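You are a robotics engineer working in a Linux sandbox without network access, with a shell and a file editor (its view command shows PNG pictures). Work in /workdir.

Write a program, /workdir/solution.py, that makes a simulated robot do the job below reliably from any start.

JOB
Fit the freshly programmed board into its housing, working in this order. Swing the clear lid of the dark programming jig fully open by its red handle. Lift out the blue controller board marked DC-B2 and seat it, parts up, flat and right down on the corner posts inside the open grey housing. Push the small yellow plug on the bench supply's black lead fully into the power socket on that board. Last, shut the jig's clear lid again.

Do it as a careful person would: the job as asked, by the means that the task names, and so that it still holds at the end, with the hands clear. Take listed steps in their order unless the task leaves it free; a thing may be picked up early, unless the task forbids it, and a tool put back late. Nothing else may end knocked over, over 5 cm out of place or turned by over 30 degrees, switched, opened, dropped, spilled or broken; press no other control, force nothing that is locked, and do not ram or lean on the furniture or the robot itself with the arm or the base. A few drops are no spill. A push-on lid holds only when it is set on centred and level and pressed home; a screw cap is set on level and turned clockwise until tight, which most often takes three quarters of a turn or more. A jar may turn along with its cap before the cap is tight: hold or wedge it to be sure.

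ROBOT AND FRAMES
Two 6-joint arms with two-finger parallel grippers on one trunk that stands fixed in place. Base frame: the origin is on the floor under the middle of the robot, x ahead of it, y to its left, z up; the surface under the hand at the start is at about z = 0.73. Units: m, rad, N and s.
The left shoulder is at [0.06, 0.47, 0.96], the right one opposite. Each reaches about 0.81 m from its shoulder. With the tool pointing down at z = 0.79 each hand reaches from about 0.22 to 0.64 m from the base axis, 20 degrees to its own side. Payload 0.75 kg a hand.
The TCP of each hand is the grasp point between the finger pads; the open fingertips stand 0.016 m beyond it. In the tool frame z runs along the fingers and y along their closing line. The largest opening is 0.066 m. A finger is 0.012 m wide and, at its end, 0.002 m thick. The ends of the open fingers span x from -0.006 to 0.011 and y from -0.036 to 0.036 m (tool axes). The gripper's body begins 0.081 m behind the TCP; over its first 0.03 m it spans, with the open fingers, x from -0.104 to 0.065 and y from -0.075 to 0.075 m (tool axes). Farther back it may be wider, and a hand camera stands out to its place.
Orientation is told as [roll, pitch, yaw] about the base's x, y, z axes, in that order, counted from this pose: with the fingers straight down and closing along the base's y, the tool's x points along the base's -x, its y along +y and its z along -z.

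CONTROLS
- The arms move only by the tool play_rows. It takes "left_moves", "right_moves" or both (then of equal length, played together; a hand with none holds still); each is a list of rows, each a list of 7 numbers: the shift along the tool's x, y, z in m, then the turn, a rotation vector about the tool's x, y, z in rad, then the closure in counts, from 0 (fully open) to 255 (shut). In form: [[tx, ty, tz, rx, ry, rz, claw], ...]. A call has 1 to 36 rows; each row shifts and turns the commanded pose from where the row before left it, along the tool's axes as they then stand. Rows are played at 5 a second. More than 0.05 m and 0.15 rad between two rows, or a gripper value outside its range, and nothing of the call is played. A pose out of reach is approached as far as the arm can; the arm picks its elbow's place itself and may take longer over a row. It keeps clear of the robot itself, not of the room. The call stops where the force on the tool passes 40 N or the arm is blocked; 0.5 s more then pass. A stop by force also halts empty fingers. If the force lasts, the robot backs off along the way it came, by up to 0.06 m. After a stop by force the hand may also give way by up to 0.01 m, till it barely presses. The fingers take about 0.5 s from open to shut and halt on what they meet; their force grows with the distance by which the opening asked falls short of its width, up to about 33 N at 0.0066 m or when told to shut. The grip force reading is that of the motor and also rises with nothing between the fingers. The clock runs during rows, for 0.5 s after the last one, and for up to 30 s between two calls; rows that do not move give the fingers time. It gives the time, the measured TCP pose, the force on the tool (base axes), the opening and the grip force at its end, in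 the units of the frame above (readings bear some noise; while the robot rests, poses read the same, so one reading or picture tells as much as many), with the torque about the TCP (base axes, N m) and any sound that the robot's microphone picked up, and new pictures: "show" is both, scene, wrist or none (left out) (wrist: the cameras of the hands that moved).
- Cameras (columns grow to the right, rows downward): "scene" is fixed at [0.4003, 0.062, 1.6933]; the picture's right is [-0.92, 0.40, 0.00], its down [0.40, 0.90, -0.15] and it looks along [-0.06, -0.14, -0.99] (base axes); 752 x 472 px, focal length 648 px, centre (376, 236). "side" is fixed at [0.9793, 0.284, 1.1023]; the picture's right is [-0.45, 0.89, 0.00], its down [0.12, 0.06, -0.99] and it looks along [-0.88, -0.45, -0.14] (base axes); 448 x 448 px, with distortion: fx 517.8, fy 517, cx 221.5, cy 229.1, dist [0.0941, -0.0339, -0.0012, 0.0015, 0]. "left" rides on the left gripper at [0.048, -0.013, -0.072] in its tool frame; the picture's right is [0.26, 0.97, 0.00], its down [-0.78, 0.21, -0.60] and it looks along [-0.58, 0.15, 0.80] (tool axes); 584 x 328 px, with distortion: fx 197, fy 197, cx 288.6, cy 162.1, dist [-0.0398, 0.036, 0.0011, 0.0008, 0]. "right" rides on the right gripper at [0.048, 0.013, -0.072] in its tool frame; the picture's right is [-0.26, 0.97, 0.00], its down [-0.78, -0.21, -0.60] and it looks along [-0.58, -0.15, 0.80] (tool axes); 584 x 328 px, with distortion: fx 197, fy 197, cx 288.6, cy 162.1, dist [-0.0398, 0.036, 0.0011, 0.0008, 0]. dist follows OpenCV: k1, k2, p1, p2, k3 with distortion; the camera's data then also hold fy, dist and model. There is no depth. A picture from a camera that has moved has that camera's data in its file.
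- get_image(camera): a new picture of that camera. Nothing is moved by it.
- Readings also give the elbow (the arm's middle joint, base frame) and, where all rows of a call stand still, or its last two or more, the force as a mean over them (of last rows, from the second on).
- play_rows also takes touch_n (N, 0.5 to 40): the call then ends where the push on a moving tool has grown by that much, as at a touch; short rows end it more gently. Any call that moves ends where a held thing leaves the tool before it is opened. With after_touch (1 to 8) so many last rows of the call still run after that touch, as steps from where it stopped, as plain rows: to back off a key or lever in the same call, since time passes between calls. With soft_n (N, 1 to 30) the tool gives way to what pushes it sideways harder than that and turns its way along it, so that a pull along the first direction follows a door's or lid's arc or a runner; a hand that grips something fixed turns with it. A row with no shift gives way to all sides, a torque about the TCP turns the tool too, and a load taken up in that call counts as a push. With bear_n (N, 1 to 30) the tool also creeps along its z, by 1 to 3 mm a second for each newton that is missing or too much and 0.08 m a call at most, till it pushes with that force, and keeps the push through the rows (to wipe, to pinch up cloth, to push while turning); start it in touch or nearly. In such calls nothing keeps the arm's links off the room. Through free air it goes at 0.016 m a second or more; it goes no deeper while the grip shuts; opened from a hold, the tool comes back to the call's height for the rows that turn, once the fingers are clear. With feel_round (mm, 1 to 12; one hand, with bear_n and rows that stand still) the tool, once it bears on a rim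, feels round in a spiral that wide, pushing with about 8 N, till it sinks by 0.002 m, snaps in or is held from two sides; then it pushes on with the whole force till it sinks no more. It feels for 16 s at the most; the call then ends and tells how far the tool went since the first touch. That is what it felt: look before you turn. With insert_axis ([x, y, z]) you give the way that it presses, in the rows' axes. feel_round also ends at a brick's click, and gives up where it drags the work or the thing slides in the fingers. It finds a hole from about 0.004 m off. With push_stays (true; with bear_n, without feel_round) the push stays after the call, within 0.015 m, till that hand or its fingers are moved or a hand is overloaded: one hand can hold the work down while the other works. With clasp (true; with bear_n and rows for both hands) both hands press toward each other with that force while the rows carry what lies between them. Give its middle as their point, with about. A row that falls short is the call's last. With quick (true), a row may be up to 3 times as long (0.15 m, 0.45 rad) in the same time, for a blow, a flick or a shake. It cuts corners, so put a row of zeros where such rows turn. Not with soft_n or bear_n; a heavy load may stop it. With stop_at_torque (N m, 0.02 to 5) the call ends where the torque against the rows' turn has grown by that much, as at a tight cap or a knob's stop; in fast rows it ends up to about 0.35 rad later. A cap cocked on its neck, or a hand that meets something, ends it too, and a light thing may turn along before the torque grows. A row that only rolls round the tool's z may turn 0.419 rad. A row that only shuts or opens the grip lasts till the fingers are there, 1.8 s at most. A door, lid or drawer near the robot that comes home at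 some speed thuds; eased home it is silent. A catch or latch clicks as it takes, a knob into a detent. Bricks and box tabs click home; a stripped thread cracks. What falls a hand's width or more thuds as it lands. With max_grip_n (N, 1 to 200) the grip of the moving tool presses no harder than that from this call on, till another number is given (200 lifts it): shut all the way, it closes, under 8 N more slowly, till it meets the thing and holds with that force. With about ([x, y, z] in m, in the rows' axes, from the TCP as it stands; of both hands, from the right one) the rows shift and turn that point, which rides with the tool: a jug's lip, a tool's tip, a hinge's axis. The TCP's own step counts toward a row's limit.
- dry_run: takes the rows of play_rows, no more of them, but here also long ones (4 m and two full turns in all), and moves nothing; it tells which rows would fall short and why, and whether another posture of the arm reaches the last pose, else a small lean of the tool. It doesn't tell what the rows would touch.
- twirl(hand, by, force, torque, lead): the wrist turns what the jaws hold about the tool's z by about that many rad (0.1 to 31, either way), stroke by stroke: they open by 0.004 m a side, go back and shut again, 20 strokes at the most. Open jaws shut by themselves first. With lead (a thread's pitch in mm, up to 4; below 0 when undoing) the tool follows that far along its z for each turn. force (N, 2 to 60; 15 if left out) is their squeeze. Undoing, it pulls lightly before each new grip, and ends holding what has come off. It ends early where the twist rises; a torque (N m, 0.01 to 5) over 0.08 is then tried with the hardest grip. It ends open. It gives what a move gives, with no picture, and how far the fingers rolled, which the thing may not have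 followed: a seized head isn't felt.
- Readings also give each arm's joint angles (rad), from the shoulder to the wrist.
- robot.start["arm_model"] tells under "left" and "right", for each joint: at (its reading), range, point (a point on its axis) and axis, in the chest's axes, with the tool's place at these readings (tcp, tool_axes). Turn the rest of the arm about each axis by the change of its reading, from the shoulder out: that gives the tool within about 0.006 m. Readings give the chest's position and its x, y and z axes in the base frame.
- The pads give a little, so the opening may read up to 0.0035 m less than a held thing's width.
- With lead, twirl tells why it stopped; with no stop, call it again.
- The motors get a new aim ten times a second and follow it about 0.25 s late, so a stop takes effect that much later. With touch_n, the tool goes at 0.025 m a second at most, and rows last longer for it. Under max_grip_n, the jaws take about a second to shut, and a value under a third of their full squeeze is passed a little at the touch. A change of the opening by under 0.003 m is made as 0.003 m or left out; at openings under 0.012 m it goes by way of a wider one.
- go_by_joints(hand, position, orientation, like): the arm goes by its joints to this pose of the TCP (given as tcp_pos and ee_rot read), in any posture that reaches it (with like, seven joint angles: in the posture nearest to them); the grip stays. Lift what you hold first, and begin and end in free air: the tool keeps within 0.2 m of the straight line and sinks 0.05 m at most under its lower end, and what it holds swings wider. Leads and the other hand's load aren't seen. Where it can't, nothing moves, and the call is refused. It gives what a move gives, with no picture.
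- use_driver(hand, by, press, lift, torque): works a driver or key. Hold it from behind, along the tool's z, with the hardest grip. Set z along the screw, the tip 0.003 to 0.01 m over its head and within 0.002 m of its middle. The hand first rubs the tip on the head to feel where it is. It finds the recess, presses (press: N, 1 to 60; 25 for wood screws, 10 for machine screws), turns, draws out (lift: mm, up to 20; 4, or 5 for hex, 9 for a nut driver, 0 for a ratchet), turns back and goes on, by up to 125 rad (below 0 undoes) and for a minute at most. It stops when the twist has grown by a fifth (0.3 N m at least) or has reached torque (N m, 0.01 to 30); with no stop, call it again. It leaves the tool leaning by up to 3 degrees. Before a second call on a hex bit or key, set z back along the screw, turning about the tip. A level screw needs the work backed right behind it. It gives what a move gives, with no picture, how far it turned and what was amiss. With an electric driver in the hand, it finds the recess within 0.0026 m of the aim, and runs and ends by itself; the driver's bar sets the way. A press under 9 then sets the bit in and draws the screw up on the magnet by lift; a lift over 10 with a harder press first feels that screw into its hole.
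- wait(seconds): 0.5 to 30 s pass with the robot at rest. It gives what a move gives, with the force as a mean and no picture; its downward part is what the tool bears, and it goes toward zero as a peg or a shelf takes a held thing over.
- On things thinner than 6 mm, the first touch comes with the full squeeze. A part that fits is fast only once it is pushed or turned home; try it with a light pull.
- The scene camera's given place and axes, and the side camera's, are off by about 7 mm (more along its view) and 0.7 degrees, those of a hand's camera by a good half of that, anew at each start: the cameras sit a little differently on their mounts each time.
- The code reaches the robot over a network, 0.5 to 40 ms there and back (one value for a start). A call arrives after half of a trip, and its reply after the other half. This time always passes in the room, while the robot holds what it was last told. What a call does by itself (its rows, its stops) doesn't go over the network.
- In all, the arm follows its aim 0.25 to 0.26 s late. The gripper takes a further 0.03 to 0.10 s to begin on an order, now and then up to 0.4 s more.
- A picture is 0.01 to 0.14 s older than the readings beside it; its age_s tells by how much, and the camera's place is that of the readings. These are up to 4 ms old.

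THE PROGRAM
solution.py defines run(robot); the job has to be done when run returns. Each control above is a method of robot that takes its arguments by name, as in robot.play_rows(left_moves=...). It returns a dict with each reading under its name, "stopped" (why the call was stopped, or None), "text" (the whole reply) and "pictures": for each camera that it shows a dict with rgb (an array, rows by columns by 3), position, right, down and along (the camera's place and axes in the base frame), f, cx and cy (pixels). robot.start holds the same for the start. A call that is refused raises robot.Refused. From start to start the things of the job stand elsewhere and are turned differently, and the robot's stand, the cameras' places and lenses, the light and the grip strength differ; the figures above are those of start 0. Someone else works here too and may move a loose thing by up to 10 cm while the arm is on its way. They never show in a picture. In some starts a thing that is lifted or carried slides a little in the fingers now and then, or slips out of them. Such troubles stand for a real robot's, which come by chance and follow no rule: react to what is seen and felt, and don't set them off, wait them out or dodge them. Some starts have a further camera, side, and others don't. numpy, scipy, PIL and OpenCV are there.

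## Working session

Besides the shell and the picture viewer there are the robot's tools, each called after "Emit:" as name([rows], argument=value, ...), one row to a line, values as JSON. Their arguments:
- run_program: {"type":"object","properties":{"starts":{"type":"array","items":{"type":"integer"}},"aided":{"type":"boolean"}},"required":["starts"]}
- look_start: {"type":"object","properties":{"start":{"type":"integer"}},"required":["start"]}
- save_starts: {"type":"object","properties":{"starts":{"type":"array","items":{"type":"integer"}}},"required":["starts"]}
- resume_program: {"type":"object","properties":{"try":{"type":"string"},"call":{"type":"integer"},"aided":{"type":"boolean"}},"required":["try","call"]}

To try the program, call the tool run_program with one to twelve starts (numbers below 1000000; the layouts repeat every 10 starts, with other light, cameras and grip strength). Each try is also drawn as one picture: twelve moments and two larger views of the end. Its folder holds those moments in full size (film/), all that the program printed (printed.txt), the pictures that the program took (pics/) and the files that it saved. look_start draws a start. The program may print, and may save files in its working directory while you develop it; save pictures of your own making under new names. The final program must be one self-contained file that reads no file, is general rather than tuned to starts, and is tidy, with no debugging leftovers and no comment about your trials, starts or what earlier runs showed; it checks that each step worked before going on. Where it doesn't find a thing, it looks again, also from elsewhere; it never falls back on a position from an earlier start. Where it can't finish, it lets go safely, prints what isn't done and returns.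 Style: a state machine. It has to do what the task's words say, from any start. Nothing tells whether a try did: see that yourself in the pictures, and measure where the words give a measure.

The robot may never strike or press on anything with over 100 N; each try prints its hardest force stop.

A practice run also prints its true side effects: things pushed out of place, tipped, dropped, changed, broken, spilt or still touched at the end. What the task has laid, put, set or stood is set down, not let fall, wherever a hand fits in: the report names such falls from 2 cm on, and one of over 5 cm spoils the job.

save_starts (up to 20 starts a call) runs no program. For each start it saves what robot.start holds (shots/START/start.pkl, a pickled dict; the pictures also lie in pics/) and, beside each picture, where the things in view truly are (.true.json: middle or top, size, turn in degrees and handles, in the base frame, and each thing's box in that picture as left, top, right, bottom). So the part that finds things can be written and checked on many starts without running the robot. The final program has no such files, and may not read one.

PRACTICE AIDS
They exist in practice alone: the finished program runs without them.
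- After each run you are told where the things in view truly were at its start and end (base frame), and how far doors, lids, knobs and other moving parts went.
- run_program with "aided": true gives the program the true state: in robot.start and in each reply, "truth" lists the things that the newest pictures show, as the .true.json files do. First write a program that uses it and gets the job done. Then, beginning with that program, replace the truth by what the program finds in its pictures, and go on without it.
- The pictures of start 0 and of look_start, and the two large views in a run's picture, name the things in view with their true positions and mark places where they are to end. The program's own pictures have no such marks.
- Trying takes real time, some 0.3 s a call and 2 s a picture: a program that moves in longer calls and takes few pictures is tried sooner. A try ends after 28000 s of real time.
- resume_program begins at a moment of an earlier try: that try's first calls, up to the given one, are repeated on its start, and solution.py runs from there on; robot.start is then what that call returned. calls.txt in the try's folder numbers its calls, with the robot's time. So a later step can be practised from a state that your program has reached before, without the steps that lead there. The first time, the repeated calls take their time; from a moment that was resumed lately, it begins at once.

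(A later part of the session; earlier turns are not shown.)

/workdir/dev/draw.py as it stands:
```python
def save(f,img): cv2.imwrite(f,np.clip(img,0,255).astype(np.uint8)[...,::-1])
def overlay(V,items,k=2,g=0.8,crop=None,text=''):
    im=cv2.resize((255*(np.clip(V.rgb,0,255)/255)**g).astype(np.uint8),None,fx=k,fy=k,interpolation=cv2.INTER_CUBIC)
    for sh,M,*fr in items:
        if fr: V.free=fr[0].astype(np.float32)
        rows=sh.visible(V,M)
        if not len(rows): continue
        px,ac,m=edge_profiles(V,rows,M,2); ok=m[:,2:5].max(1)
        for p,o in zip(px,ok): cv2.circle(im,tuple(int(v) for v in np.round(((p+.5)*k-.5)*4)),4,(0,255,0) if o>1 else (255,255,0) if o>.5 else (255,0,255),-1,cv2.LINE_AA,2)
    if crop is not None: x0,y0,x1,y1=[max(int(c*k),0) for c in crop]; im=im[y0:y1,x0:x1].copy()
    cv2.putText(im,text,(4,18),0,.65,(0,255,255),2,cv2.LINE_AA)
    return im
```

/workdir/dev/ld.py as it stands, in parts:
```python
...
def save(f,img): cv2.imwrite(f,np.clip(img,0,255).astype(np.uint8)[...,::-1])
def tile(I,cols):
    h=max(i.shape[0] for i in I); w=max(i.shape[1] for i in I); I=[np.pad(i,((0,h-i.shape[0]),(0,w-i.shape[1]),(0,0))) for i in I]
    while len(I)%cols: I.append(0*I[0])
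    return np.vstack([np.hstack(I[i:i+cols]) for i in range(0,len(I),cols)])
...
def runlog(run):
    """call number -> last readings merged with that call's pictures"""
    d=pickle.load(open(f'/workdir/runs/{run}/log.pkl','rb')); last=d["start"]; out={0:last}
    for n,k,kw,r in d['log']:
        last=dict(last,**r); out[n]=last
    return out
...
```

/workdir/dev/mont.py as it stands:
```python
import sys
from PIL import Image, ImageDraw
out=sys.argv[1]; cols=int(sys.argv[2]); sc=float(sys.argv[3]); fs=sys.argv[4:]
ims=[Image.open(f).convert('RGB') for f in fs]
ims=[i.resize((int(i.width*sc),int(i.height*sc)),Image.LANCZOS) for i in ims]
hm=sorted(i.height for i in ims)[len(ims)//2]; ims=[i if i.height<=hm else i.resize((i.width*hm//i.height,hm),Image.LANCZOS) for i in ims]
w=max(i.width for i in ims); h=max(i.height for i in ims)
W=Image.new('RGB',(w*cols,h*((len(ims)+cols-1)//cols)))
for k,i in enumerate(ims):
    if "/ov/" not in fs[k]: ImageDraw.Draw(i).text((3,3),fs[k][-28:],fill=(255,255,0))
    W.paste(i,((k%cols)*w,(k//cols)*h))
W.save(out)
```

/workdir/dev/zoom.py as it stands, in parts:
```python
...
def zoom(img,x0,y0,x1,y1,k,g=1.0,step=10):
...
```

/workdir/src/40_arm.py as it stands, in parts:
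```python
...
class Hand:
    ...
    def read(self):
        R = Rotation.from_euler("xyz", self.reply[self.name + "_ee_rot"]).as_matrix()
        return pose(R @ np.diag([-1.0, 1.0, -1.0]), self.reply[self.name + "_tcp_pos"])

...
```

```bash
cd /workdir && cat src/20_vision.py src/30_models.py
```

```text
# ---------------------------------------------------------------- pictures

class View:
    """One picture with its lens and the camera's pose in the room."""

    def __init__(self, picture):
        self.rgb = np.asarray(picture["rgb"], np.float32)
        axes = np.array([picture["right"], picture["down"], picture["along"]], float).T
        self.pose = pose(square(axes), picture["position"])
        self.focal = np.array([picture["f"], picture.get("fy", picture["f"])], float)
        self.centre = np.array([picture["cx"], picture["cy"]], float)
        self.dist = np.array(picture.get("dist", np.zeros(5)), float)
        self.free = np.ones(self.rgb.shape[:2], np.float32)
        self.free[:2] = self.free[-2:] = self.free[:, :2] = self.free[:, -2:] = 0

    def project(self, points):
        """Pixels of points that are given in the camera's frame."""
        points = np.asarray(points, float)
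        x, y = np.moveaxis(np.clip(points[..., :2] / np.maximum(points[..., 2:], 1e-4), -4, 4), -1, 0)
        k1, k2, p1, p2, k3 = self.dist
        r = np.minimum(x * x + y * y, 3.5)
        gain = 1 + r * (k1 + r * (k2 + r * k3))
        bent = [x * gain + 2 * p1 * x * y + p2 * (r + 2 * x * x),
                y * gain + 2 * p2 * x * y + p1 * (r + 2 * y * y)]
        return np.stack(bent, -1) * self.focal + self.centre

    def ray(self, pixels):
        """Directions in the room in which these pixels look."""
        pixels = np.asarray(pixels, float)
        flat = (pixels - self.centre) / self.focal
        for _ in range(20):
            rays = np.concatenate([flat, np.ones(flat.shape[:-1] + (1,))], -1)
            flat = flat + 0.7 * (pixels - self.project(rays)) / self.focal
        return unit(rays) @ self.pose[:3, :3].T

    def pixels(self, points):
        """Pixels of points that are given in the room's frame."""
        return self.project(carry(inverse(self.pose), points))

    def meet(self, pixel, height):
        """The point at a height that a pixel looks at."""
        ray = self.ray(pixel)
        return self.pose[:3, 3] + ray * (height - self.pose[2, 3]) / min(ray[2], -0.02)

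    def logs(self, blur=0.8):
        return np.log(cv2.GaussianBlur(self.rgb, (0, 0), blur) + 12)

    def cover(self, corners, margin=2):
        """Marks the hull of these points in the room as hiding what lies behind it."""
        hull = cv2.convexHull(np.round(self.pixels(corners)).astype(np.int32))
        cv2.fillPoly(self.free, [hull], 0)
        cv2.polylines(self.free, [hull], True, 0, 2 * margin + 1)


def sample(image, pixels):
    """Values of an image at pixels of any array shape."""
    flat = np.asarray(pixels, np.float32).reshape(-1, 2)
    table = np.pad(flat, ((0, -len(flat) % 512), (0, 0))).reshape(-1, 512, 2)
    values = cv2.remap(image, table, None, cv2.INTER_LINEAR, borderMode=cv2.BORDER_REPLICATE)
    return values.reshape((-1,) + image.shape[2:])[:len(flat)].reshape(pixels.shape[:-1] + image.shape[2:])


class Shape:
    """A thing as the colour edges that it shows and the boxes that may hide them."""

    def __init__(self, spacing=0.003):
        self.spacing, self.rows, self.boxes, self.outline = spacing, [], [], []

    def edge(self, a, b, inward, tone, face=(0, 0, 0), width=0.0, outline=False):
        """Toward `inward` the colour changes by `tone`.

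        With a width it is a stripe of that tone, or a round rod if it has no `inward`.
        """
        a, b = np.array(a, float), np.array(b, float)
        n = max(2, int(round(np.linalg.norm(b - a) / self.spacing)))
        for share in (np.arange(n) + 0.5) / n:
            self.rows.append([*(a + share * (b - a)), *unit(b - a), *inward, *face, *tone, width])
        if outline:
            self.outline.append((a, b, np.array(inward, float), np.array(tone, float)))

    def rectangle(self, xs, ys, z, tone, trim=0.001, walls=False, sides="lrbf", **options):
        (x0, x1), (y0, y1) = xs, ys
        edges = {"l": ((x0, y0 + trim, z), (x0, y1 - trim, z), EX),
                 "r": ((x1, y0 + trim, z), (x1, y1 - trim, z), -EX),
                 "b": ((x0 + trim, y0, z), (x1 - trim, y0, z), EY),
                 "f": ((x0 + trim, y1, z), (x1 - trim, y1, z), -EY)}
        for a, b, inward in (edges[side] for side in sides):
            if walls:
                self.edge(a, b, inward + walls * UP, tone, -walls * inward, **options)
            else:
                self.edge(a, b, inward, tone, UP, **options)

    def box(self, xs, ys, zs):
        self.boxes.append(np.array([xs, ys, zs], float).T)

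    def add(self, other, lift, gain=1.0):
        """Takes in another shape, raised by `lift`, whose colours show `gain` times weaker."""
        rise = UP * lift
        self.rows += [[*(row[:3] + rise), *row[3:12], *(gain * np.array(row[12:15])), row[15]] for row in other.rows]
        self.outline += [(a + rise, b + rise, inward, gain * tone) for a, b, inward, tone in other.outline]
        self.boxes += [box + rise for box in other.boxes]
        return self

    def visible(self, view, M):
        """The rows that the camera sees with the shape at M in its frame."""
        rows = np.array(self.rows)
        sight = inverse(M)[:3, 3] - rows[:, :3]
        facing = np.sum(unit(sight) * rows[:, 9:12], 1)
        seen = (facing > 0.03) | ~rows[:, 9:12].any(1)
        for box in self.boxes:
            ends = (box[:, None] - rows[:, :3]) / np.where(abs(sight) < 1e-9, 1e-9, sight)
            enter, leave = ends.min(0).max(1), ends.max(0).min(1)
            seen &= (leave - np.maximum(enter, 0)) * np.linalg.norm(sight, axis=1) < 0.0007
        points = carry(M, rows[:, :3])
        return rows[seen & (points[:, 2] > 0.01) & (sample(view.free, view.project(points)) > 0.99)]


def edge_profiles(view, rows, M, reach):
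    """How well each edge point matches the picture at offsets across the edge."""
    def seen_at(offset):
        return view.project(carry(M, rows[:, :3] + offset))

    pixels = seen_at(0)
    along = unit(seen_at(1e-4 * rows[:, 3:6]) - pixels)
    across = along[:, ::-1] * [1, -1]
    rod = unit(np.cross(rows[:, 3:6], inverse(M)[:3, 3] - rows[:, :3]))
    inward = np.where(rows[:, 6:9].any(1, keepdims=True), rows[:, 6:9], rod)
    scale = np.sum((seen_at(1e-4 * inward) - pixels) * across, 1) / 1e-4
    across = across * np.where(scale < 0, -1, 1)[:, None]
    steps = np.arange(-reach - 13, reach + 14)
    line = pixels[:, None] + steps[:, None] * across[:, None]
    colours = sum(sample(view.rgb, line + k * along[:, None]) for k in (-1.2, 0, 1.2)) / 3
    mean = ndimage.gaussian_filter1d(colours, 4.0, 1) + 12
    change = 4 * ndimage.gaussian_filter1d(colours, 1.1, 1, order=1)
    stripe = np.clip(np.round(0.3 * rows[:, 15] * abs(scale)), 1, 7) * (rows[:, 15] > 0)
    for size in np.unique(stripe[stripe > 0]):
        bend = ndimage.gaussian_filter1d(colours[stripe == size], size + 0.2, 1, order=2, truncate=6)
        change[stripe == size] = -3 * (size + 0.2) ** 2 * bend
    match = np.einsum("nsc,nc->ns", change / mean, rows[:, 12:15]) * (sample(view.free, line) > 0.99)
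    return pixels, across, match[:, 12:-12]


def edge_matches(view, shape, T, reach):
    """For each visible edge point: its place, the nearest matching edge and that one's strength."""
    M = inverse(view.pose) @ T
    rows = shape.visible(view, M)
    if len(rows) < 4:
        return None
    pixels, across, match = edge_profiles(view, rows, M, reach)
    offsets = np.arange(-reach, reach + 1)
    left, middle, right = match[:, :-2], match[:, 1:-1], match[:, 2:]
    merit = np.tanh(0.5 * middle) * ((middle >= left) & (middle > right)) * np.exp(-0.3 * (offsets / reach) ** 2)
    best = np.arange(len(rows)), merit.argmax(1)
    bend = np.maximum(2 * middle[best] - left[best] - right[best], 1e-6)
    found = offsets[best[1]] + np.clip(0.5 * (right[best] - left[best]) / bend, -0.5, 0.5)
    strength = np.clip(1.5 * middle[best] - 0.5, 0, 1) * (merit[best] > 0)

    def misses(trial):
        seen = view.project(carry(inverse(view.pose) @ trial, rows[:, :3]))
        return found - np.sum((seen - pixels) * across, 1)

    return misses, strength


def track(views, shape, T, spread, reaches=(10, 6, 4, 3, 2), prior=None):
    """Fits the shape's pose to the edges in the pictures.

    `spread` gives the expected shift and turn from the prior, along the shape's own axes.
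    Returns the pose and the share of the visible edge points that match.
    """
    prior = T if prior is None else prior
    firm = 1 / np.asarray(spread, float) ** 2
    for reach in reaches:
        matches = [match for view in views if (match := edge_matches(view, shape, T, reach))]
        if not matches:
            return T, 0.0
        strength = np.concatenate([weights for _, weights in matches])
        for _ in range(3):
            miss, *nudged = (np.concatenate([misses(T @ pose(turn(e[3:]), e[:3])) for misses, _ in matches])
                             for e in 1e-5 * np.eye(7, 6, -1))
            J = (miss - np.array(nudged)).T / 1e-5
            weight = strength / (1 + (miss / (0.3 * reach)) ** 2) ** 2 / (0.5 + 0.3 * reach) ** 2
            off = inverse(T) @ prior
            pull = np.r_[off[:3, 3], turn_vector(off[:3, :3])]
            step = np.linalg.solve(J.T * weight @ J + np.diag(firm), J.T @ (weight * miss) + firm * pull)
            T = T @ pose(turn(step[3:]), step[:3])
    return T, float(np.sum(strength * np.exp(-0.5 * (miss / 1.2) ** 2)) / max(len(miss), 30))


def search(view, shape, middle, reach, yaws, keep=5, cell=0.0025):
    """Level poses around `middle` at which the shape's outline best matches the picture."""
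    size = max(np.abs(np.r_[a[:2], b[:2]]).max() for a, b, _, _ in shape.outline)
    inner, border = int(reach / cell), int(size / cell) + 2
    axis = np.arange(-inner - border, inner + border + 1) * cell
    plane = grid(axis, axis, [0]).reshape(len(axis), -1, 3)
    logs, found = view.logs(), []
    for yaw in yaws:
        frame = level(middle, yaw)
        total, length, planes = 0.0, 0, {}
        for a, b, inward, tone in shape.outline:
            if a[2] not in planes:
                pixels = view.pixels(carry(frame, plane + UP * a[2]))
                planes[a[2]] = sample(logs, pixels), sample(view.free, pixels) > 0.99
            colours, free = planes[a[2]]
            k = int(abs(inward[1]) > abs(inward[0]))
            tones = colours @ tone.astype(np.float32) * np.float32(np.sign(inward[k]))
            change = np.clip(np.roll(tones, -1, k) - np.roll(tones, 1, k), 0, 1)
            change *= np.roll(free, -1, k) & np.roll(free, 1, k)
            n = max(1, int(np.linalg.norm(b - a) / cell))
            change = ndimage.uniform_filter1d(ndimage.maximum_filter1d(change, 2, k), n, 1 - k)
            i, j = border + np.round((a + b)[:2] / 2 / cell).astype(int)
            total = total + n * change[i:i + 2 * inner + 1, j:j + 2 * inner + 1]
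            length += n
        total = ndimage.gaussian_filter(total / length, 0.7)
        peaks = np.argwhere(total == ndimage.maximum_filter(total, 9))
        for i, j in peaks[np.argsort(-total[tuple(peaks.T)])[:keep]]:
            found.append((total[i, j], level(carry(frame, [(i - inner) * cell, (j - inner) * cell, 0]), yaw)))
    best = []
    for _, T in sorted(found, key=lambda item: -item[0]):
        if len(best) < keep and all(np.linalg.norm(T[:3, 3] - B[:3, 3]) > 0.012
                                    or abs(wrap(yaw_of(T) - yaw_of(B))) > 12 * DEG for B in best):
            best.append(T)
    return best


def find(view, shape, guess, reach, turns, spread, least):
    """The best match of a shape near a guess, also turned by these degrees, or None."""
    best, match = track([view], shape, guess, spread, (14, 10, 6, 4, 3, 2))
    if match < 0.75:
        cell = 0.0025 if reach < 0.08 else 0.004
        for T in search(view, shape, guess[:3, 3], reach, yaw_of(guess) + np.array(turns) * DEG, cell=cell):
            T, score = track([view], shape, T, spread, (8, 5, 4, 3, 2))
            if score > match:
                best, match = T, score
    return best if match >= least else None


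def reddest(view, choices):
    """Which of several sets of points lies on red best, and how red it is."""
    red = np.clip(view.logs(1.5) @ np.float32([1, -1.3, 0.3]) - 0.25, 0, 0.7) * view.free
    redness = sample(red, view.pixels(choices)).mean(1)
    return redness.argmax(), redness.max()


def yellow_spots(view, height):
    """Places at a height that show a small patch of a deeper yellow than the bench's."""
    logs = view.logs(0.9)
    red, yellow = logs[..., 0] - logs[..., 1], logs[..., 1] - logs[..., 2]
    deep = yellow > np.percentile(yellow[view.free > 0], 90) + 0.2
    deep &= (red < 0.6 * yellow) & (red > 0.05 * yellow) & (view.free > 0)
    labels, count = ndimage.label(ndimage.binary_dilation(deep, iterations=2))
    spots = []
    for label in range(1, count + 1):
        pixels = np.argwhere(deep & (labels == label))[:, ::-1]
        place = view.meet(pixels.mean(0), height)
        sight = carry(inverse(view.pose), place)
        area = len(pixels) * sight[2] ** 3 / np.linalg.norm(sight) / view.focal.prod()
        if 12e-6 < area < 650e-6:
            spots.append(place)
    return spots


def clutter(view, middle):
    """1 where the picture shows something else than the bare bench around a place on it."""
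    logs = view.logs(0.6)
    light, yellow = logs.mean(2), logs[..., 1] - logs[..., 2]
    around = view.pixels(middle + grid(*[np.linspace(-0.07, 0.07, 15)] * 2, [0]))
    bench = sample(yellow, around) >= np.percentile(sample(yellow, around), 60)
    other = light < np.median(sample(light, around)[bench]) - 0.55
    other |= yellow < 0.45 * np.median(sample(yellow, around)[bench])
    return cv2.GaussianBlur(ndimage.binary_dilation(other | (view.free < 1)).astype(np.float32), (0, 0), 1)




def surroundings(views):
    """Points around the plug, from its frame, at which all views show something else than the bench."""
    points = grid(*[np.arange(-0.06, 0.06, 0.002)] * 2, np.arange(-0.012, 0.06, 0.002))
    points = points[(np.hypot(points[:, 0], points[:, 1]) > 0.011) | (points[:, 2] > 0.018)]
    for view, plug in views:
        points = points[sample(clutter(view, carry(plug, FOOT)), view.pixels(carry(plug, points))) > 0.4]
    return points

# ---------------------------------------------------------------- what the things look like

LIGHTER = np.array([1.0, 1.0, 1.0]) / 3
BLUER = np.array([-0.75, -0.25, 1.0])
GREENER = np.array([-0.4, 1.0, -0.6])
REDDER = np.array([1.0, -0.8, -0.2])
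YELLOWER = np.array([0.2, 0.8, -1.0])

# The board's frame lies on its top face: x toward the socket's end, y toward the lettering.
SOCKET = np.array([0.030, -0.002, 0.0105])
# The jig's frame lies on the table under the board: x along the hinge, y toward the handle.
JIG_TOP, NEST = 0.0705, 0.089
HINGE = np.array([0.0, -0.0806, 0.112])
HANDLE = np.array([0.0, 0.056, 0.1425])
LID_OPEN = 95
# The middle line of the handle's arch, from the middle of its bar.
ARCH = np.array([(x, 0, np.interp(abs(x), [0, 0.012, 0.022, 0.030, 0.035, 0.0395],
                                  [0, -0.0005, -0.002, -0.0053, -0.0115, -0.0275]))
                 for x in (-0.039, -0.037, -0.035, -0.03, -0.022, -0.012, 0, 0.012, 0.022, 0.03, 0.035, 0.037, 0.039)])
# The housing's frame lies on the table under its middle, x along its length.
RIM, SEAT = 0.032, 0.013
# The plug's frame lies on its axis where it is pinched, z toward the lead; its body as (z, radius).
PLUG_PROFILE = [(-0.021, 0.0048), (-0.019, 0.0065), (0.005, 0.0065), (0.015, 0.0039)]
FOOT = np.array([0, 0, -0.021])

# Boxes that the hands keep clear of, as ranges along x, y and z of the thing's frame.
JIG_SOLIDS = [((-0.1, 0.1), (-0.1, 0.1), (0, JIG_TOP)), ((-0.095, 0.095), (-0.095, -0.07), (0, 0.118)),
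              ((-0.078, -0.065), (0.054, 0.066), (0, 0.108)), ((0.065, 0.078), (0.054, 0.066), (0, 0.108))]
LID_SOLIDS = [((-0.08, 0.08), (-0.08, 0.07), (0.09, 0.116)), ((-0.045, 0.045), (0.05, 0.062), (0.11, 0.148))]
WALLS = [((-0.065, -0.0618), (-0.05, 0.05), (0, RIM)), ((0.0618, 0.065), (-0.05, 0.05), (0, RIM)),
         ((-0.065, 0.065), (-0.05, -0.0468), (0, RIM)), ((-0.065, 0.065), (0.0468, 0.05), (0, RIM))]
BOARD_CORNERS = grid([-0.05, 0.05], [-0.035, 0.035], [-0.002, 0])


def lid_pose(jig, angle):
    """Where the frame of the shut lid, which is that of the jig, has got to at an angle in degrees."""
    return jig @ swing(HINGE, EX * angle * DEG)


def finger_points(points, side, opening):
    return np.asarray(points, float) * [1, side, 1] + EY * side * opening / 2


def finger_shape(opening):
    """The outline of the fingertips in the tool's frame."""
    shape = Shape(0.0012)
    near, far = np.array([0.008, 0.0007, 0.016]), np.array([-0.001, 0, 0.015])
    for side in (-1, 1):
        for a, b, inward in ((near, near + 0.03 * np.array([0.22, 0.40, -1]), (-1, -1, -1)),
                             (far, far + 0.03 * np.array([-0.37, 0.10, -1]), (1, 1, 0)),
                             (near, far, (0, 1, -1))):
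            shape.edge(*finger_points([a, b], side, opening), finger_points(inward, side, 0), -5 * LIGHTER)
    return shape


def finger_hulls(opening):
    """Convex pieces that together hold the fingers, in the tool's frame."""
    blade = [(0.008, 0, 0.016), (0.008, 0.001, 0.016), (-0.001, 0, 0.015),
             (0.021, 0.025, -0.045), (0.021, 0.005, -0.045), (-0.024, 0.005, -0.045), (-0.024, 0.025, -0.045)]
    root = [(0.020, 0.005, -0.040), (0.020, 0.030, -0.038), (0.020, 0.041, -0.046), (0.015, 0.045, -0.07),
            (0.015, 0.005, -0.07), (-0.024, 0.005, -0.045), (-0.024, 0.045, -0.07), (-0.024, 0.005, -0.07)]
    return [finger_points(piece, side, opening) for side in (-1, 1) for piece in (blade, root)]


def finger_cloud(openings):
    """Points on the outside of the fingers at these openings, in the tool's frame."""
    blade = [(x0 + share * x1, 0.001 + 0.024 * share, 0.016 - 0.061 * share)
             for share in np.linspace(0, 1, 9) for x0, x1 in ((0.008, 0.013), (0.0035, -0.005), (-0.001, -0.023))]
    return np.vstack([finger_points(blade, side, opening) for side in (-1, 1) for opening in openings])


def finger_depth(points, opening):
    """How deep points in the tool's frame lie in the way of the fingers, as they come and then shut."""
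    x, y, back = points[:, 0], abs(points[:, 1]), 0.016 - points[:, 2]
    inner = np.where(back < 0.022, 0.008, opening / 2)
    return np.min([back, 0.008 + 0.22 * back - x, x + 0.001 + 0.37 * back,
                   y - inner, opening / 2 + 0.001 + 0.4 * back - y], 0)


# Points on the gripper's body and camera, in the tool's frame.
GRIPPER_CLOUD = np.vstack([grid([-0.025, 0.025], np.linspace(-0.075, 0.075, 9), [-0.081, -0.111]),
                           grid([-0.104, -0.08, -0.055], np.linspace(-0.03, 0.03, 4), [-0.081, -0.111]),
                           grid([0.045, 0.065], np.linspace(-0.035, 0.035, 4), [-0.075, -0.105])])


def block(shape, xs, ys, zs, tone):
    """A box of one tone: its foot where a wall faces the camera, its top edge elsewhere."""
    shape.rectangle(xs, ys, zs[0], tone, walls=1)
    shape.rectangle(xs, ys, zs[1], tone, walls=-1)
    shape.box(xs, ys, zs)


def board_shape(socket=True):
    shape = Shape(0.002)
    for z, walls in ((-0.0016, 1), (0, -1)):
        shape.rectangle((-0.05, 0.05), (-0.035, 0.035), z, 3 * BLUER, 0.002, walls, "lrf", outline=not z)
    shape.edge((-0.034, -0.0255, 0), (0.034, -0.0255, 0), UP - EY, 3 * GREENER, EY)
    shape.rectangle((-0.035, 0.035), (-0.0335, -0.0255), 0.0098, 4 * GREENER, outline=True, sides="lrb")
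    shape.edge((-0.034, -0.0255, 0.0098), (0.034, -0.0255, 0.0098), -EY, 4 * LIGHTER, UP, outline=True)
    shape.box((-0.035, 0.035), (-0.0335, -0.0255), (0, 0.0098))
    if socket:
        shape.spacing = 0.0012
        x, y, z = SOCKET
        block(shape, (x - 0.0065, x + 0.0065), (y - 0.0065, y + 0.0065), (0, z), -2 * BLUER - 2 * LIGHTER)
        for angle in np.arange(8) * np.pi / 4:
            out, side = turn(UP * angle)[:, :2].T
            shape.edge(SOCKET + 0.0045 * out - 0.001 * side, SOCKET + 0.0045 * out + 0.001 * side,
                       -out, 2 * LIGHTER, UP)
    return shape


def guides(shape, z, tone):
    """The tops of the four angles that hold the board's corners."""
    for x in (-1, 1):
        for y in (-1, 1):
            shape.edge((0.054 * x, 0.026 * y, z), (0.054 * x, 0.040 * y, z), EX, tone, UP, 0.004)
            shape.edge((0.041 * x, 0.0393 * y, z), (0.055 * x, 0.0393 * y, z), EY, tone, UP, 0.004)


class HandleShape(Shape):
    """The red arch as a string of beads, whose outline depends on the view."""

    RADIUS = 0.0048

    def __init__(self):
        super().__init__()
        self.beads = np.vstack([np.linspace(a, b, int(np.linalg.norm(b - a) / 0.0015) + 1, endpoint=False)
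                                for a, b in zip(ARCH, ARCH[1:])])

    def visible(self, view, M):
        eye, angles = inverse(M)[:3, 3], np.arange(24)[:, None, None] * np.pi / 12
        sight = unit(self.beads - eye)
        side = unit(np.cross(sight, EY))
        out = np.cos(angles) * side + np.sin(angles) * np.cross(sight, side)
        points, along = (self.beads + self.RADIUS * out).reshape(-1, 3), np.cross(sight, out).reshape(-1, 3)
        gaps = np.linalg.norm(np.cross(unit(points - eye)[:, None], self.beads - eye), axis=2)
        rim = (gaps.min(1) > 0.99 * self.RADIUS) & (points[:, 2] > ARCH[0, 2] + 0.003)
        self.rows = [[*point, *tangent, *-normal, 0, 0, 0, *(2 * REDDER), 0]
                     for point, tangent, normal in zip(points[rim], along[rim], out.reshape(-1, 3)[rim])]
        return super().visible(view, M)


def jig_shape(shut):
    shape = Shape(0.005)
    xs, ys = (-0.099, 0.099), (-0.099, 0.0795)
    shape.rectangle((-0.095, 0.095), (-0.094, 0.075), 0.005, 3 * BLUER, 0.006, 1, "lrb")
    shape.rectangle(xs, ys, JIG_TOP, 2.5 * BLUER, 0.006, -1, "lrb", outline=True)
    shape.rectangle(xs, ys, JIG_TOP, 2 * BLUER - LIGHTER, 0.006, 0, "f", outline=True)
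    shape.box(xs, ys, (0.02, JIG_TOP))
    shape.spacing = 0.003
    for x in (-0.0715, 0.0715):
        shape.rectangle((x - 0.006, x + 0.006), (0.054, 0.066), 0.1075, 4 * LIGHTER)
    guides(shape, 0.093, 4 * LIGHTER)
    if shut:
        shape.add(board_shape(socket=False), NEST, 2.2)
        shape.edge(HANDLE - 0.03 * EX, HANDLE + 0.03 * EX, (0, 0, 0), 1.5 * REDDER, width=0.01)
        for side in (-1, 1):
            shape.outline += 2 * [(HANDLE + [-0.04, 0.005 * side, 0], HANDLE + [0.04, 0.005 * side, 0],
                                   -side * EY, 2 * REDDER)]
    return shape


def housing_shape(empty):
    shape = Shape(0.003)
    xs, ys = (-0.065, 0.065), (-0.05, 0.05)
    shape.rectangle(xs, ys, 0, 3 * BLUER, 0.003, 1, outline=True)
    shape.rectangle(xs, ys, RIM, 3 * BLUER, 0.003, -1, outline=True)
    shape.rectangle((-0.0618, 0.0618), (-0.0468, 0.0468), RIM, -4 * LIGHTER, 0.003, outline=True)
    guides(shape, 0.017, 6 * LIGHTER)
    if empty:
        shape.rectangle((-0.038, 0.038), (-0.0216, 0.0216), 0.0105, 6 * LIGHTER, 0.002)
    for wall in WALLS:
        shape.box(*wall)
    return shape


def seated_shape():
    """The board as far as the housing's walls let it be seen."""
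    shape = board_shape()
    for xs, ys, _ in WALLS:
        shape.box(xs, ys, (-SEAT, RIM - SEAT + 0.002))
    return shape


class PlugShape(Shape):
    """The plug's round yellow body, whose outline depends on the view."""

    def __init__(self):
        super().__init__(0.0012)
        angles = np.arange(16) * np.pi / 8
        self.skin = np.array([(r * np.cos(a), r * np.sin(a), z) for z, r in PLUG_PROFILE for a in angles])

    def visible(self, view, M):
        seen = carry(M, self.skin)
        flat = (seen[:, :2] / np.maximum(seen[:, 2:], 1e-3)).astype(np.float32)
        corners = self.skin[cv2.convexHull(flat, returnPoints=False).ravel()]
        self.rows = []
        for a, b in zip(corners, np.roll(corners, 1, 0)):
            self.edge(a, b, unit(self.skin.mean(0) - (a + b) / 2), 3 * YELLOWER)
        return super().visible(view, M)
```

```bash
cd /workdir && cat dev/tail.py dev/exp.py dev/build.sh dev/d.sh dev/ov.sh; ls src
```

```text
# ================= dev harness
import pickle, os, time, traceback, json
np.set_printoptions(precision=1,suppress=True,linewidth=200)
exec(open('/workdir/dev/draw.py').read())
_F=open('dbg.txt','w'); _S=dict(n=0,truth={},pics=0,t0=time.time())
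def dbg(*a): print(*a,file=_F,flush=True)
class _Rob:
    def __init__(s,r): s.r=r; s.start=r.start; s.Refused=r.Refused; s.log=[]; s.up(r.start)
    def up(s,r):
        for t in r.get('truth') or []:
            if 'centre' in t: _S['truth'][t['name']]=t
    def __getattr__(s,k):
        def f(**kw):
            r=getattr(s.r,k)(**kw); _S['n']+=1; s.up(r); s.log.append((_S['n'],k,kw,r))
            ex=[(x,r[x]) for x in r if not x.startswith(('left','right','chest','stopped','text','clock','truth','pictures','stops so','taken'))]
            if r.get('stopped') or ex: dbg('  !',_S['n'],k,r.get('stopped'),ex)
            if k=='get_image' and r.get('truth'): dbg('   T',_tr(r['truth']))
            return r
        return f
def _tr(T):
    o=[]
    for t in T:
        n={'programming jig lid':'lid','controller board':'brd','controller housing':'hou','supply lead plug':'plg','programming jig':'jig'}.get(t['name'])
        if n=='lid': o.append(f"lid {t['now']}")
        elif n and 'centre' in t: o.append(f"{n} {','.join(str(int(round(1e3*c))) for c in t['centre'])} y{t['yaw']:.0f} t{t['tilt']}")
    return ' | '.join(sorted(o))
def _jig(T): return f"{T[:3,3]*1e3} y{yaw_of(T)/DEG:.1f} t{tilt_of(T)/DEG:.1f}"
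_follow=Hand.follow
def _f(s,poses,force=None,**k):
    free=force is None; r=_follow(s,poses,force,**k); d=poses[-1][:3,3]-s.place; a=np.linalg.norm(turn_vector(poses[-1][:3,:3]@s.pose[:3,:3].T))
    dbg(_S['n'],s.name[0],'at',s.place*1e3,'miss',d*1e3,f'{a/DEG:.1f}','' if free else f'F{np.array(force,float)} read {np.array(s.reply[s.name+"_wrist_force"])}',f'w{s.opening*1e3:.1f}'); return r
Hand.follow=_f
_grip=Hand.grip
def _g(s,*a,**k): r=_grip(s,*a,**k); dbg(_S['n'],s.name[0],'grip',a,f'w{s.opening*1e3:.1f}',s.reply[s.name+'_grip_force']); return r
Hand.grip=_g
_agree=Hand.agree
def _a(s,*a,**k): r=_agree(s,*a,**k); dbg('   agree',s.name[0],_jig(r),'twist',turn_vector(s.twist)/DEG,'shift',s.shift*1e3); return r
Hand.agree=_a
_VI=View.__init__; _views=[]
def _vi(s,p): _VI(s,p); s.n=_S['n']; s.fits={}; _views.append(s)
View.__init__=_vi
_track=track
def track(views,shape,*a,**k):
    T,m=_track(views,shape,*a,**k)
    for v in views:
        if m>=v.fits.get(id(shape),(0,0,-1))[2] or len(views)>1: v.fits[id(shape)]=(shape,inverse(v.pose)@T,m,v.free.copy()>0)
    return T,m
def _flush():
    os.makedirs('ov',exist_ok=True)
    for v in _views:
        try: save(f'ov/{v.n:03d}.jpg',overlay(v,[(f[0],f[1],f[3]) for f in v.fits.values()],1.5,text=f'{v.n} '+' '.join(f'{f[2]:.2f}' for f in v.fits.values())))
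        except Exception as e: dbg('ov',e)
    dbg('scores',*[f'{v.n}:'+'/'.join(f'{f[2]:.2f}' for f in v.fits.values()) for v in _views if v.fits]); _views.clear()
def run(robot):
    rob=_Rob(robot); cfg=json.load(open('/workdir/dev/cfg.json')); state=cfg.get('state') or 'start'
    if cfg.get('resume'):
        job,state,_S['n']=pickle.load(open(cfg['resume'],'rb')); old=job; rob.start=dict(old['start'],**robot.start); job=Job(rob)
        for h,d in zip(job.hands,old['hands']): h.__dict__.update(d)
        job.__dict__.update({k:(job.hands[v[1]] if isinstance(v,tuple) and v[:1]==('hand',) else v) for k,v in old['job'].items()}); state=cfg.get('state') or state
    else: job=Job(rob)
    _e=job.easiest
    def _ez(c,t):
        t0=time.time(); r=_e(c,t); dbg('   choice',r and [getattr(x,'name',x) for x in r],r and f'{t(*r):.2f}',f'{time.time()-t0:.1f}s'); return r
    job.easiest=_ez
    def wrap_(name):
        f=getattr(job,name)
        def g():
            keep={k:(('hand',job.hands.index(v)) if isinstance(v,Hand) else v) for k,v in job.__dict__.items() if k not in('robot','hands','shapes','plug_views') and not callable(v) and not isinstance(v,View)}
            pickle.dump((dict(start={k:v for k,v in rob.start.items() if k!='pictures'},job=keep,hands=[{k:v for k,v in h.__dict__.items() if k not in('robot','chain')} for h in job.hands]),name,_S['n']),open(f'st_{_S["n"]}_{name}.pkl','wb'))
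            dbg('==',name,_S['n'],f'lid {job.lid:.0f}'); _S.setdefault('seq',[]).append(f"{name}@{_S['n']}")
            if name==cfg.get('stop'): raise KeyboardInterrupt
            return f()
        setattr(job,name,g)
    for name in cfg['states']:
        if hasattr(job,name): wrap_(name)
    try: job.run(state)
    except KeyboardInterrupt: pass
    except Exception: dbg(traceback.format_exc()); print(traceback.format_exc()[-500:])
    try:
        rob.get_image(camera='scene'); T=_S['truth']; b,p,h=(T[k] for k in('controller board','supply lead plug','controller housing'))
        B=level(np.array(b['centre']),(b['yaw']+180)*DEG); H=level(np.array(h['centre']),h['yaw']*DEG)
        dbg('END board',carry(inverse(H),b['centre'])*1e3,'t',b['tilt'],'plug',(carry(inverse(B),p['centre'])-[.03,-.002,0])*1e3,'t',p['tilt'],'done',job.done,f"{time.time()-_S['t0']:.0f}s")
    except Exception as e: dbg('END ?',e)
    dbg('SEQ',*_S.get('seq',[])); _flush()
    if cfg.get('log'): pickle.dump(dict(start=robot.start,log=rob.log),open('log.pkl','wb'))

_sur = surroundings
def surroundings(views):
    p = _sur(views); pickle.dump(p, open(f'sur_{_S["n"]}.pkl', 'wb')); dbg('   surroundings', len(p)); return p
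#!/bin/bash
# build.sh final | build.sh '{"stop":..., "resume":...}'
cd /workdir
if [ "$1" = final ]; then cat src/*.py > solution.py; else
cat src/*.py dev/exp.py dev/tail.py > solution.py
python3 - "$1" <<'P'
import json,sys
c=dict(log=True,states="start survey open_lid check_open find_board take_board seat_board refind_housing put_board_back check_board find_plug take_plug aim_plug refind_socket push_plug check_plug shut_lid check_shut finish give_up exp exp2".split()); c.update(json.loads(sys.argv[1] or '{}')); json.dump(c,open('dev/cfg.json','w'))
P
fi
python3 -m py_compile solution.py
#!/bin/bash
# d.sh run [from-regex] [to-regex] [cols] : short dbg
sed -n "/${2:-.}/,/${3:-^scores}/p" /workdir/runs/$1/dbg.txt | sed 's/np.float64//g; s/\[ */[/g; s/  */ /g; s/-0\. /0 /g; s/\([0-9]\)\. /\1 /g; s/\([0-9]\)\.\]/\1]/g' | awk '/^ T /{n=split(substr($0,4),a," \\| "); o=""; for(i=1;i<=n;i++){k=substr(a[i],1,3); if(L[k]!=a[i]){o=o" | "a[i]; L[k]=a[i]}}; if(o!="")print " T"o; next} /grip \(0.066,\)/{next} {print}' | cut -c1-${4:-130}
#!/bin/bash
# ov.sh run cols scale n...
r=$1; c=$2; s=$3; shift 3; f=""; for n in "$@"; do f="$f /workdir/runs/$r/ov/$(printf %03d $n).jpg"; done
[ -z "$f" ] && f=$(ls /workdir/runs/$r/ov/*.jpg)
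python3 /workdir/dev/mont.py /workdir/view/a.png $c $s $f
10_geometry.py
20_vision.py
30_models.py
40_arm.py
50_job.py
```

```bash
cd /workdir && dev/d.sh 020_start3 '== find_plug 87' '== find_plug 110' 150; grep ^scores runs/020_start3/dbg.txt | tr ' ' '\n' | sed -n '22,50p' | tr '\n' ' '
```

```text
== find_plug 87 lid 95
88 l at [306.6 361 1072.2] miss [3.4 -1 -2.2] 1.1 w65.8
 T | brd 343,-155,747 y-135 t0 | hou 340,-155,746 y-135 t0 | lid 94.4 | plg 440,-271,748 y-122 t0
== take_plug 89 lid 95
90 r at [425.2 -278 854 ] miss [3.9 -0.7 2.5] 0.9 w66.1
92 r at [425.4 -251.8 831.2] miss [-0.5 -4.8 -4.3] 0.9 w66.1
 T | jig 455,-3,788 y-136 t0
 surroundings 689
 choice [(28.752637101427588), 12] 0.15 0.0s
94 r grip (0.026,) w26.0 0.0
95 r at [413.5 -273.9 832 ] miss [1.1 -0.2 0.6] 0.4 w26.0
97 r grip (0.026,) w26.0 0.1
98 r at [403 -280.5 900.4] miss [0.7 0.9 0.7] 0.2 w26.0
== find_plug 98 lid 95
99 r at [310.1 -362.1 1070.7] miss [-0.1 2.1 -0.7] 0.7 w26.0
== take_plug 101 lid 95
102 r at [426.2 -278.7 852.2] miss [3 0.2 4.4] 0.9 w66.1
104 r at [427.7 -249.6 830.1] miss [-1.4 -5.4 -3.3] 0.9 w66.1
 surroundings 712
 choice [(28.759077101380676), 12] 0.14 0.0s
106 r grip (0.026,) w26.0 0.2
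107 r at [416.8 -275 833 ] miss [-0.6 -0.1 -0.4] 0.4 w26.0
109 r grip (0.026,) w26.0 0.0
110 r at [405.2 -282.1 900.9] miss [1.7 1.2 1.1] 0.4 w26.0
== find_plug 110 lid 95
85:0.86/0.89 87:0.83/0.90 91:0.63 93:0.91 96:0.58 103:0.63 105:0.92 108:0.54 115:0.64 117:0.91 120:0.54 127:0.66 129:0.93 132:0.54 139:0.66 141:0.92 144:0.55 151:0.68 153:0.91 156:0.57 163:0.63 165:0.91 168:0.53 175:0.61 177:0.92 180:0.54 
```

```bash
cd /workdir && dev/ov.sh 020_start3 2 0.667 91 93 96 108; cat dev/ld.py | head -80; cat dev/zoom.py
```

```text
import glob,pickle,json,sys
for _f in sorted(glob.glob('/workdir/src/*.py')): exec(compile(open(_f).read(),_f,'exec'))
np.set_printoptions(precision=4,suppress=True,linewidth=200)
def rpose(r,h): return pose(Rotation.from_euler('xyz',r[h+'_ee_rot']).as_matrix()@np.diag([-1.,1,-1]),r[h+'_tcp_pos'])
def save(f,img): cv2.imwrite(f,np.clip(img,0,255).astype(np.uint8)[...,::-1])
def tile(I,cols):
    h=max(i.shape[0] for i in I); w=max(i.shape[1] for i in I); I=[np.pad(i,((0,h-i.shape[0]),(0,w-i.shape[1]),(0,0))) for i in I]
    while len(I)%cols: I.append(0*I[0])
    return np.vstack([np.hstack(I[i:i+cols]) for i in range(0,len(I),cols)])
exec(open('/workdir/dev/draw.py').read())
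def rect(V,M,z,xs,ys,res,g=0.7,step=0.01):
    X,Y=np.meshgrid(np.arange(xs[0],xs[1],res),np.arange(ys[1],ys[0],-res))
    im=(255*(np.clip(sample(V.rgb,V.project(carry(M,np.stack([X,Y,0*X+z],-1)))),0,255)/255)**g).astype(np.uint8)
    for x in np.arange(-30,31)*step:
        for y in np.arange(-30,31)*step: cv2.drawMarker(im,(int(round((x-xs[0])/res)),int(round((ys[1]-y)/res))),(255,0,0) if abs(x*y)>1e-9 else (255,255,0),cv2.MARKER_CROSS,5)
    return im
def truth(s):
    T={}
    for f in glob.glob(f'/workdir/shots/{s}/pics/*.true.json'):
        for t in json.load(open(f))['things']:
            if 'centre' in t: T[t['name']]=t
    return T
def shot(s): return pickle.load(open(f'/workdir/shots/{s}/start.pkl','rb'))
def wrist(r,h,C):
    V=View(r['pictures'][h]); V.pose=rpose(r,h)@C
    for hull in finger_hulls(r[h+'_width']): V.cover(carry(rpose(r,h),hull))
    return V
def calib(r,h):
    V=View(r['pictures'][h]); C=inverse(rpose(r,h))@V.pose; V.pose=np.eye(4)
    return inverse(track([V],finger_shape(r[h+'_width']),inverse(C),[.005]*3+[.004]*3,(20,14,10,6,4,3,2))[0])
def runlog(run):
    """call number -> last readings merged with that call's pictures"""
    d=pickle.load(open(f'/workdir/runs/{run}/log.pkl','rb')); last=d["start"]; out={0:last}
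    for n,k,kw,r in d['log']:
        last=dict(last,**r); out[n]=last
    return out
def bundle(sh,views,fixed=lambda r:False,sig=3.0,reaches=(7,5,4,3,3),minn=8):
    R0=np.array(sh.rows); key=lambda r:(tuple(np.round(r[:3]-(r[:3]@r[3:6])*r[3:6],5)),tuple(np.round(r[3:15],2)))
    keys=list(dict.fromkeys(key(r) for r in R0)); g=np.array([keys.index(key(r)) for r in R0]); nE=len(keys)
    s=np.array([0.02 if fixed(R0[list(g).index(i)]) else sig for i in range(nE)]).repeat(3)
    X=np.zeros((nE,3)); Ms=[M for V,M in views]
    tagged=Shape(); tagged.boxes=sh.boxes; tagged.rows=np.c_[R0,g]
    for reach in reaches:
        A=[];b=[];W=[];G=[];Q=[]
        for vi,(V,_) in enumerate(views):
            M=Ms[vi]; rows=tagged.visible(V,M).copy()
            if not len(rows): continue
            gi=rows[:,16].astype(int); rows[:,:3]+=X[gi]*1e-3
            px,ac,m=edge_profiles(V,rows,M,reach); mid=m[:,1:-1]; k=mid.argmax(1); n=np.arange(len(k))
            l,c,r=m[n,k],m[n,k+1],m[n,k+2]; f=k-reach+np.clip(.5*(r-l)/np.maximum(2*c-l-r,1e-6),-.5,.5)
            Jr=np.zeros((len(k),3*nE+6*len(views)))
            for j,e in enumerate(np.eye(3)): Jr[n,3*gi+j]=np.sum((V.project(carry(M,rows[:,:3]+1e-4*e))-px)*ac,1)*10
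            for j,e in enumerate(1e-5*np.eye(6)): Jr[:,3*nE+6*vi+j]=np.sum((V.project(carry(M@pose(turn(e[3:]),e[:3]),rows[:,:3]))-px)*ac,1)*100
            A.append(Jr);b.append(f);W.append(np.clip(1.5*c-.5,0,1)*(c>=l)*(c>=r));G.append(gi);Q.append(c)
        A=np.vstack(A);b=np.concatenate(b);W=np.concatenate(W);G=np.concatenate(G);Q=np.concatenate(Q); w=W/(1+(b/reach*2)**2)
        P=np.r_[1/s**2,np.tile([1/20**2]*3+[1/50**2]*3,len(views))]*3; x0=np.r_[X.ravel(),np.zeros(6*len(views))]
        for _ in range(5):
            x=np.linalg.solve(A.T*w@A+np.diag(P),A.T@(w*b)-P*x0); e=b-A@x; w=W/(1+(e/(.25*reach))**2)**2
        X+=x[:3*nE].reshape(-1,3)
        for vi in range(len(views)): d=x[3*nE+6*vi:][:6]*1e-3; Ms[vi]=Ms[vi]@pose(turn(d[3:]),d[:3])
    for i,k in enumerate(keys):
        m=G==i
        if m.sum()>=minn: print((np.array(k[0])*1e3).round(1),'xyz'[np.argmax(np.abs(k[1][:3]))],'->',(np.array(k[0])*1e3+X[i]).round(1),int((W[m]>.3).sum()),'/',m.sum(),'r',np.median(Q[m]).round(1),'mad',np.median(abs(e[m])).round(2))
    return Ms
import sys,cv2,numpy as np
def zoom(img,x0,y0,x1,y1,k,g=1.0,step=10):
    c=(255*(np.clip(img[y0:y1,x0:x1],0,255)/255.)**g).astype(np.uint8)
    c=cv2.resize(c,None,fx=k,fy=k,interpolation=cv2.INTER_CUBIC)
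    if step:
        for x in range(-(-x0//step)*step,x1,step):
            for y in range(-(-y0//step)*step,y1,step): cv2.circle(c,(int((x-x0+.5)*k),int((y-y0+.5)*k)),1,(0,255,255),-1)
            if x%(2*step)==0: cv2.putText(c,str(x),(int((x-x0+.5)*k)-10,10),0,.35,(0,255,255))
        for y in range(-(-y0//step)*step,y1,step):
            if y%(2*step)==0: cv2.putText(c,str(y),(0,int((y-y0+.5)*k)+4),0,.35,(0,255,255))
    return c
if __name__=='__main__':
    out,cols=sys.argv[1],int(sys.argv[2]); x0,y0,x1,y1,k=map(int,sys.argv[3:8]); g=float(sys.argv[8])
    I=[zoom(cv2.imread(f),x0,y0,x1,y1,k,g) for f in sys.argv[9:]]
    while len(I)%cols: I.append(0*I[0])
    cv2.imwrite(out,np.vstack([np.hstack(I[i:i+cols]) for i in range(0,len(I),cols)]))
```

View /workdir/view/a.png

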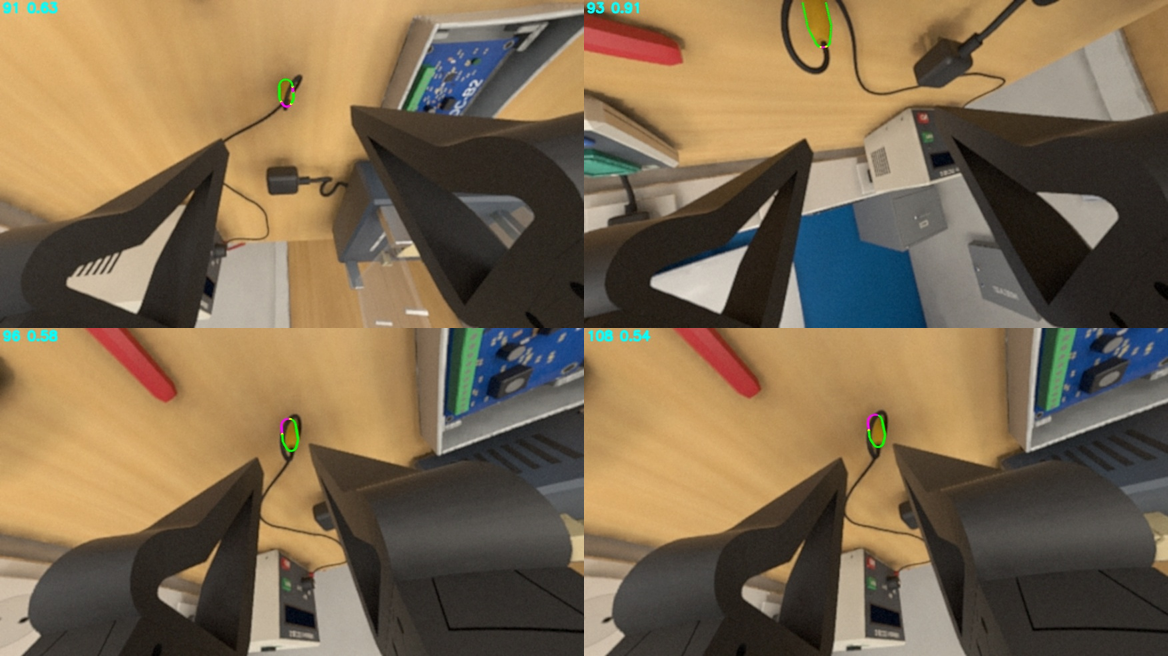

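```bash
cd /workdir && ls runs/020_start3/pics | head -5; python3 - <<'E'
exec(open('dev/ld.py').read())
sys.path.insert(0,'dev')
from zoom import zoom
L=runlog('020_start3')
I=[]
for n,(x,y) in ((91,(287,92)),(93,(235,40)),(96,(291,105))):
    I.append(zoom(np.array(L[n]['pictures']['right']['rgb']),x-45,max(0,y-50),x+45,max(0,y-50)+100,4,0.8,0))
save('view/a.png',tile(I,3))
E
```

```text
000_left.json
000_left.png
000_right.json
000_right.png
000_scene.json
```

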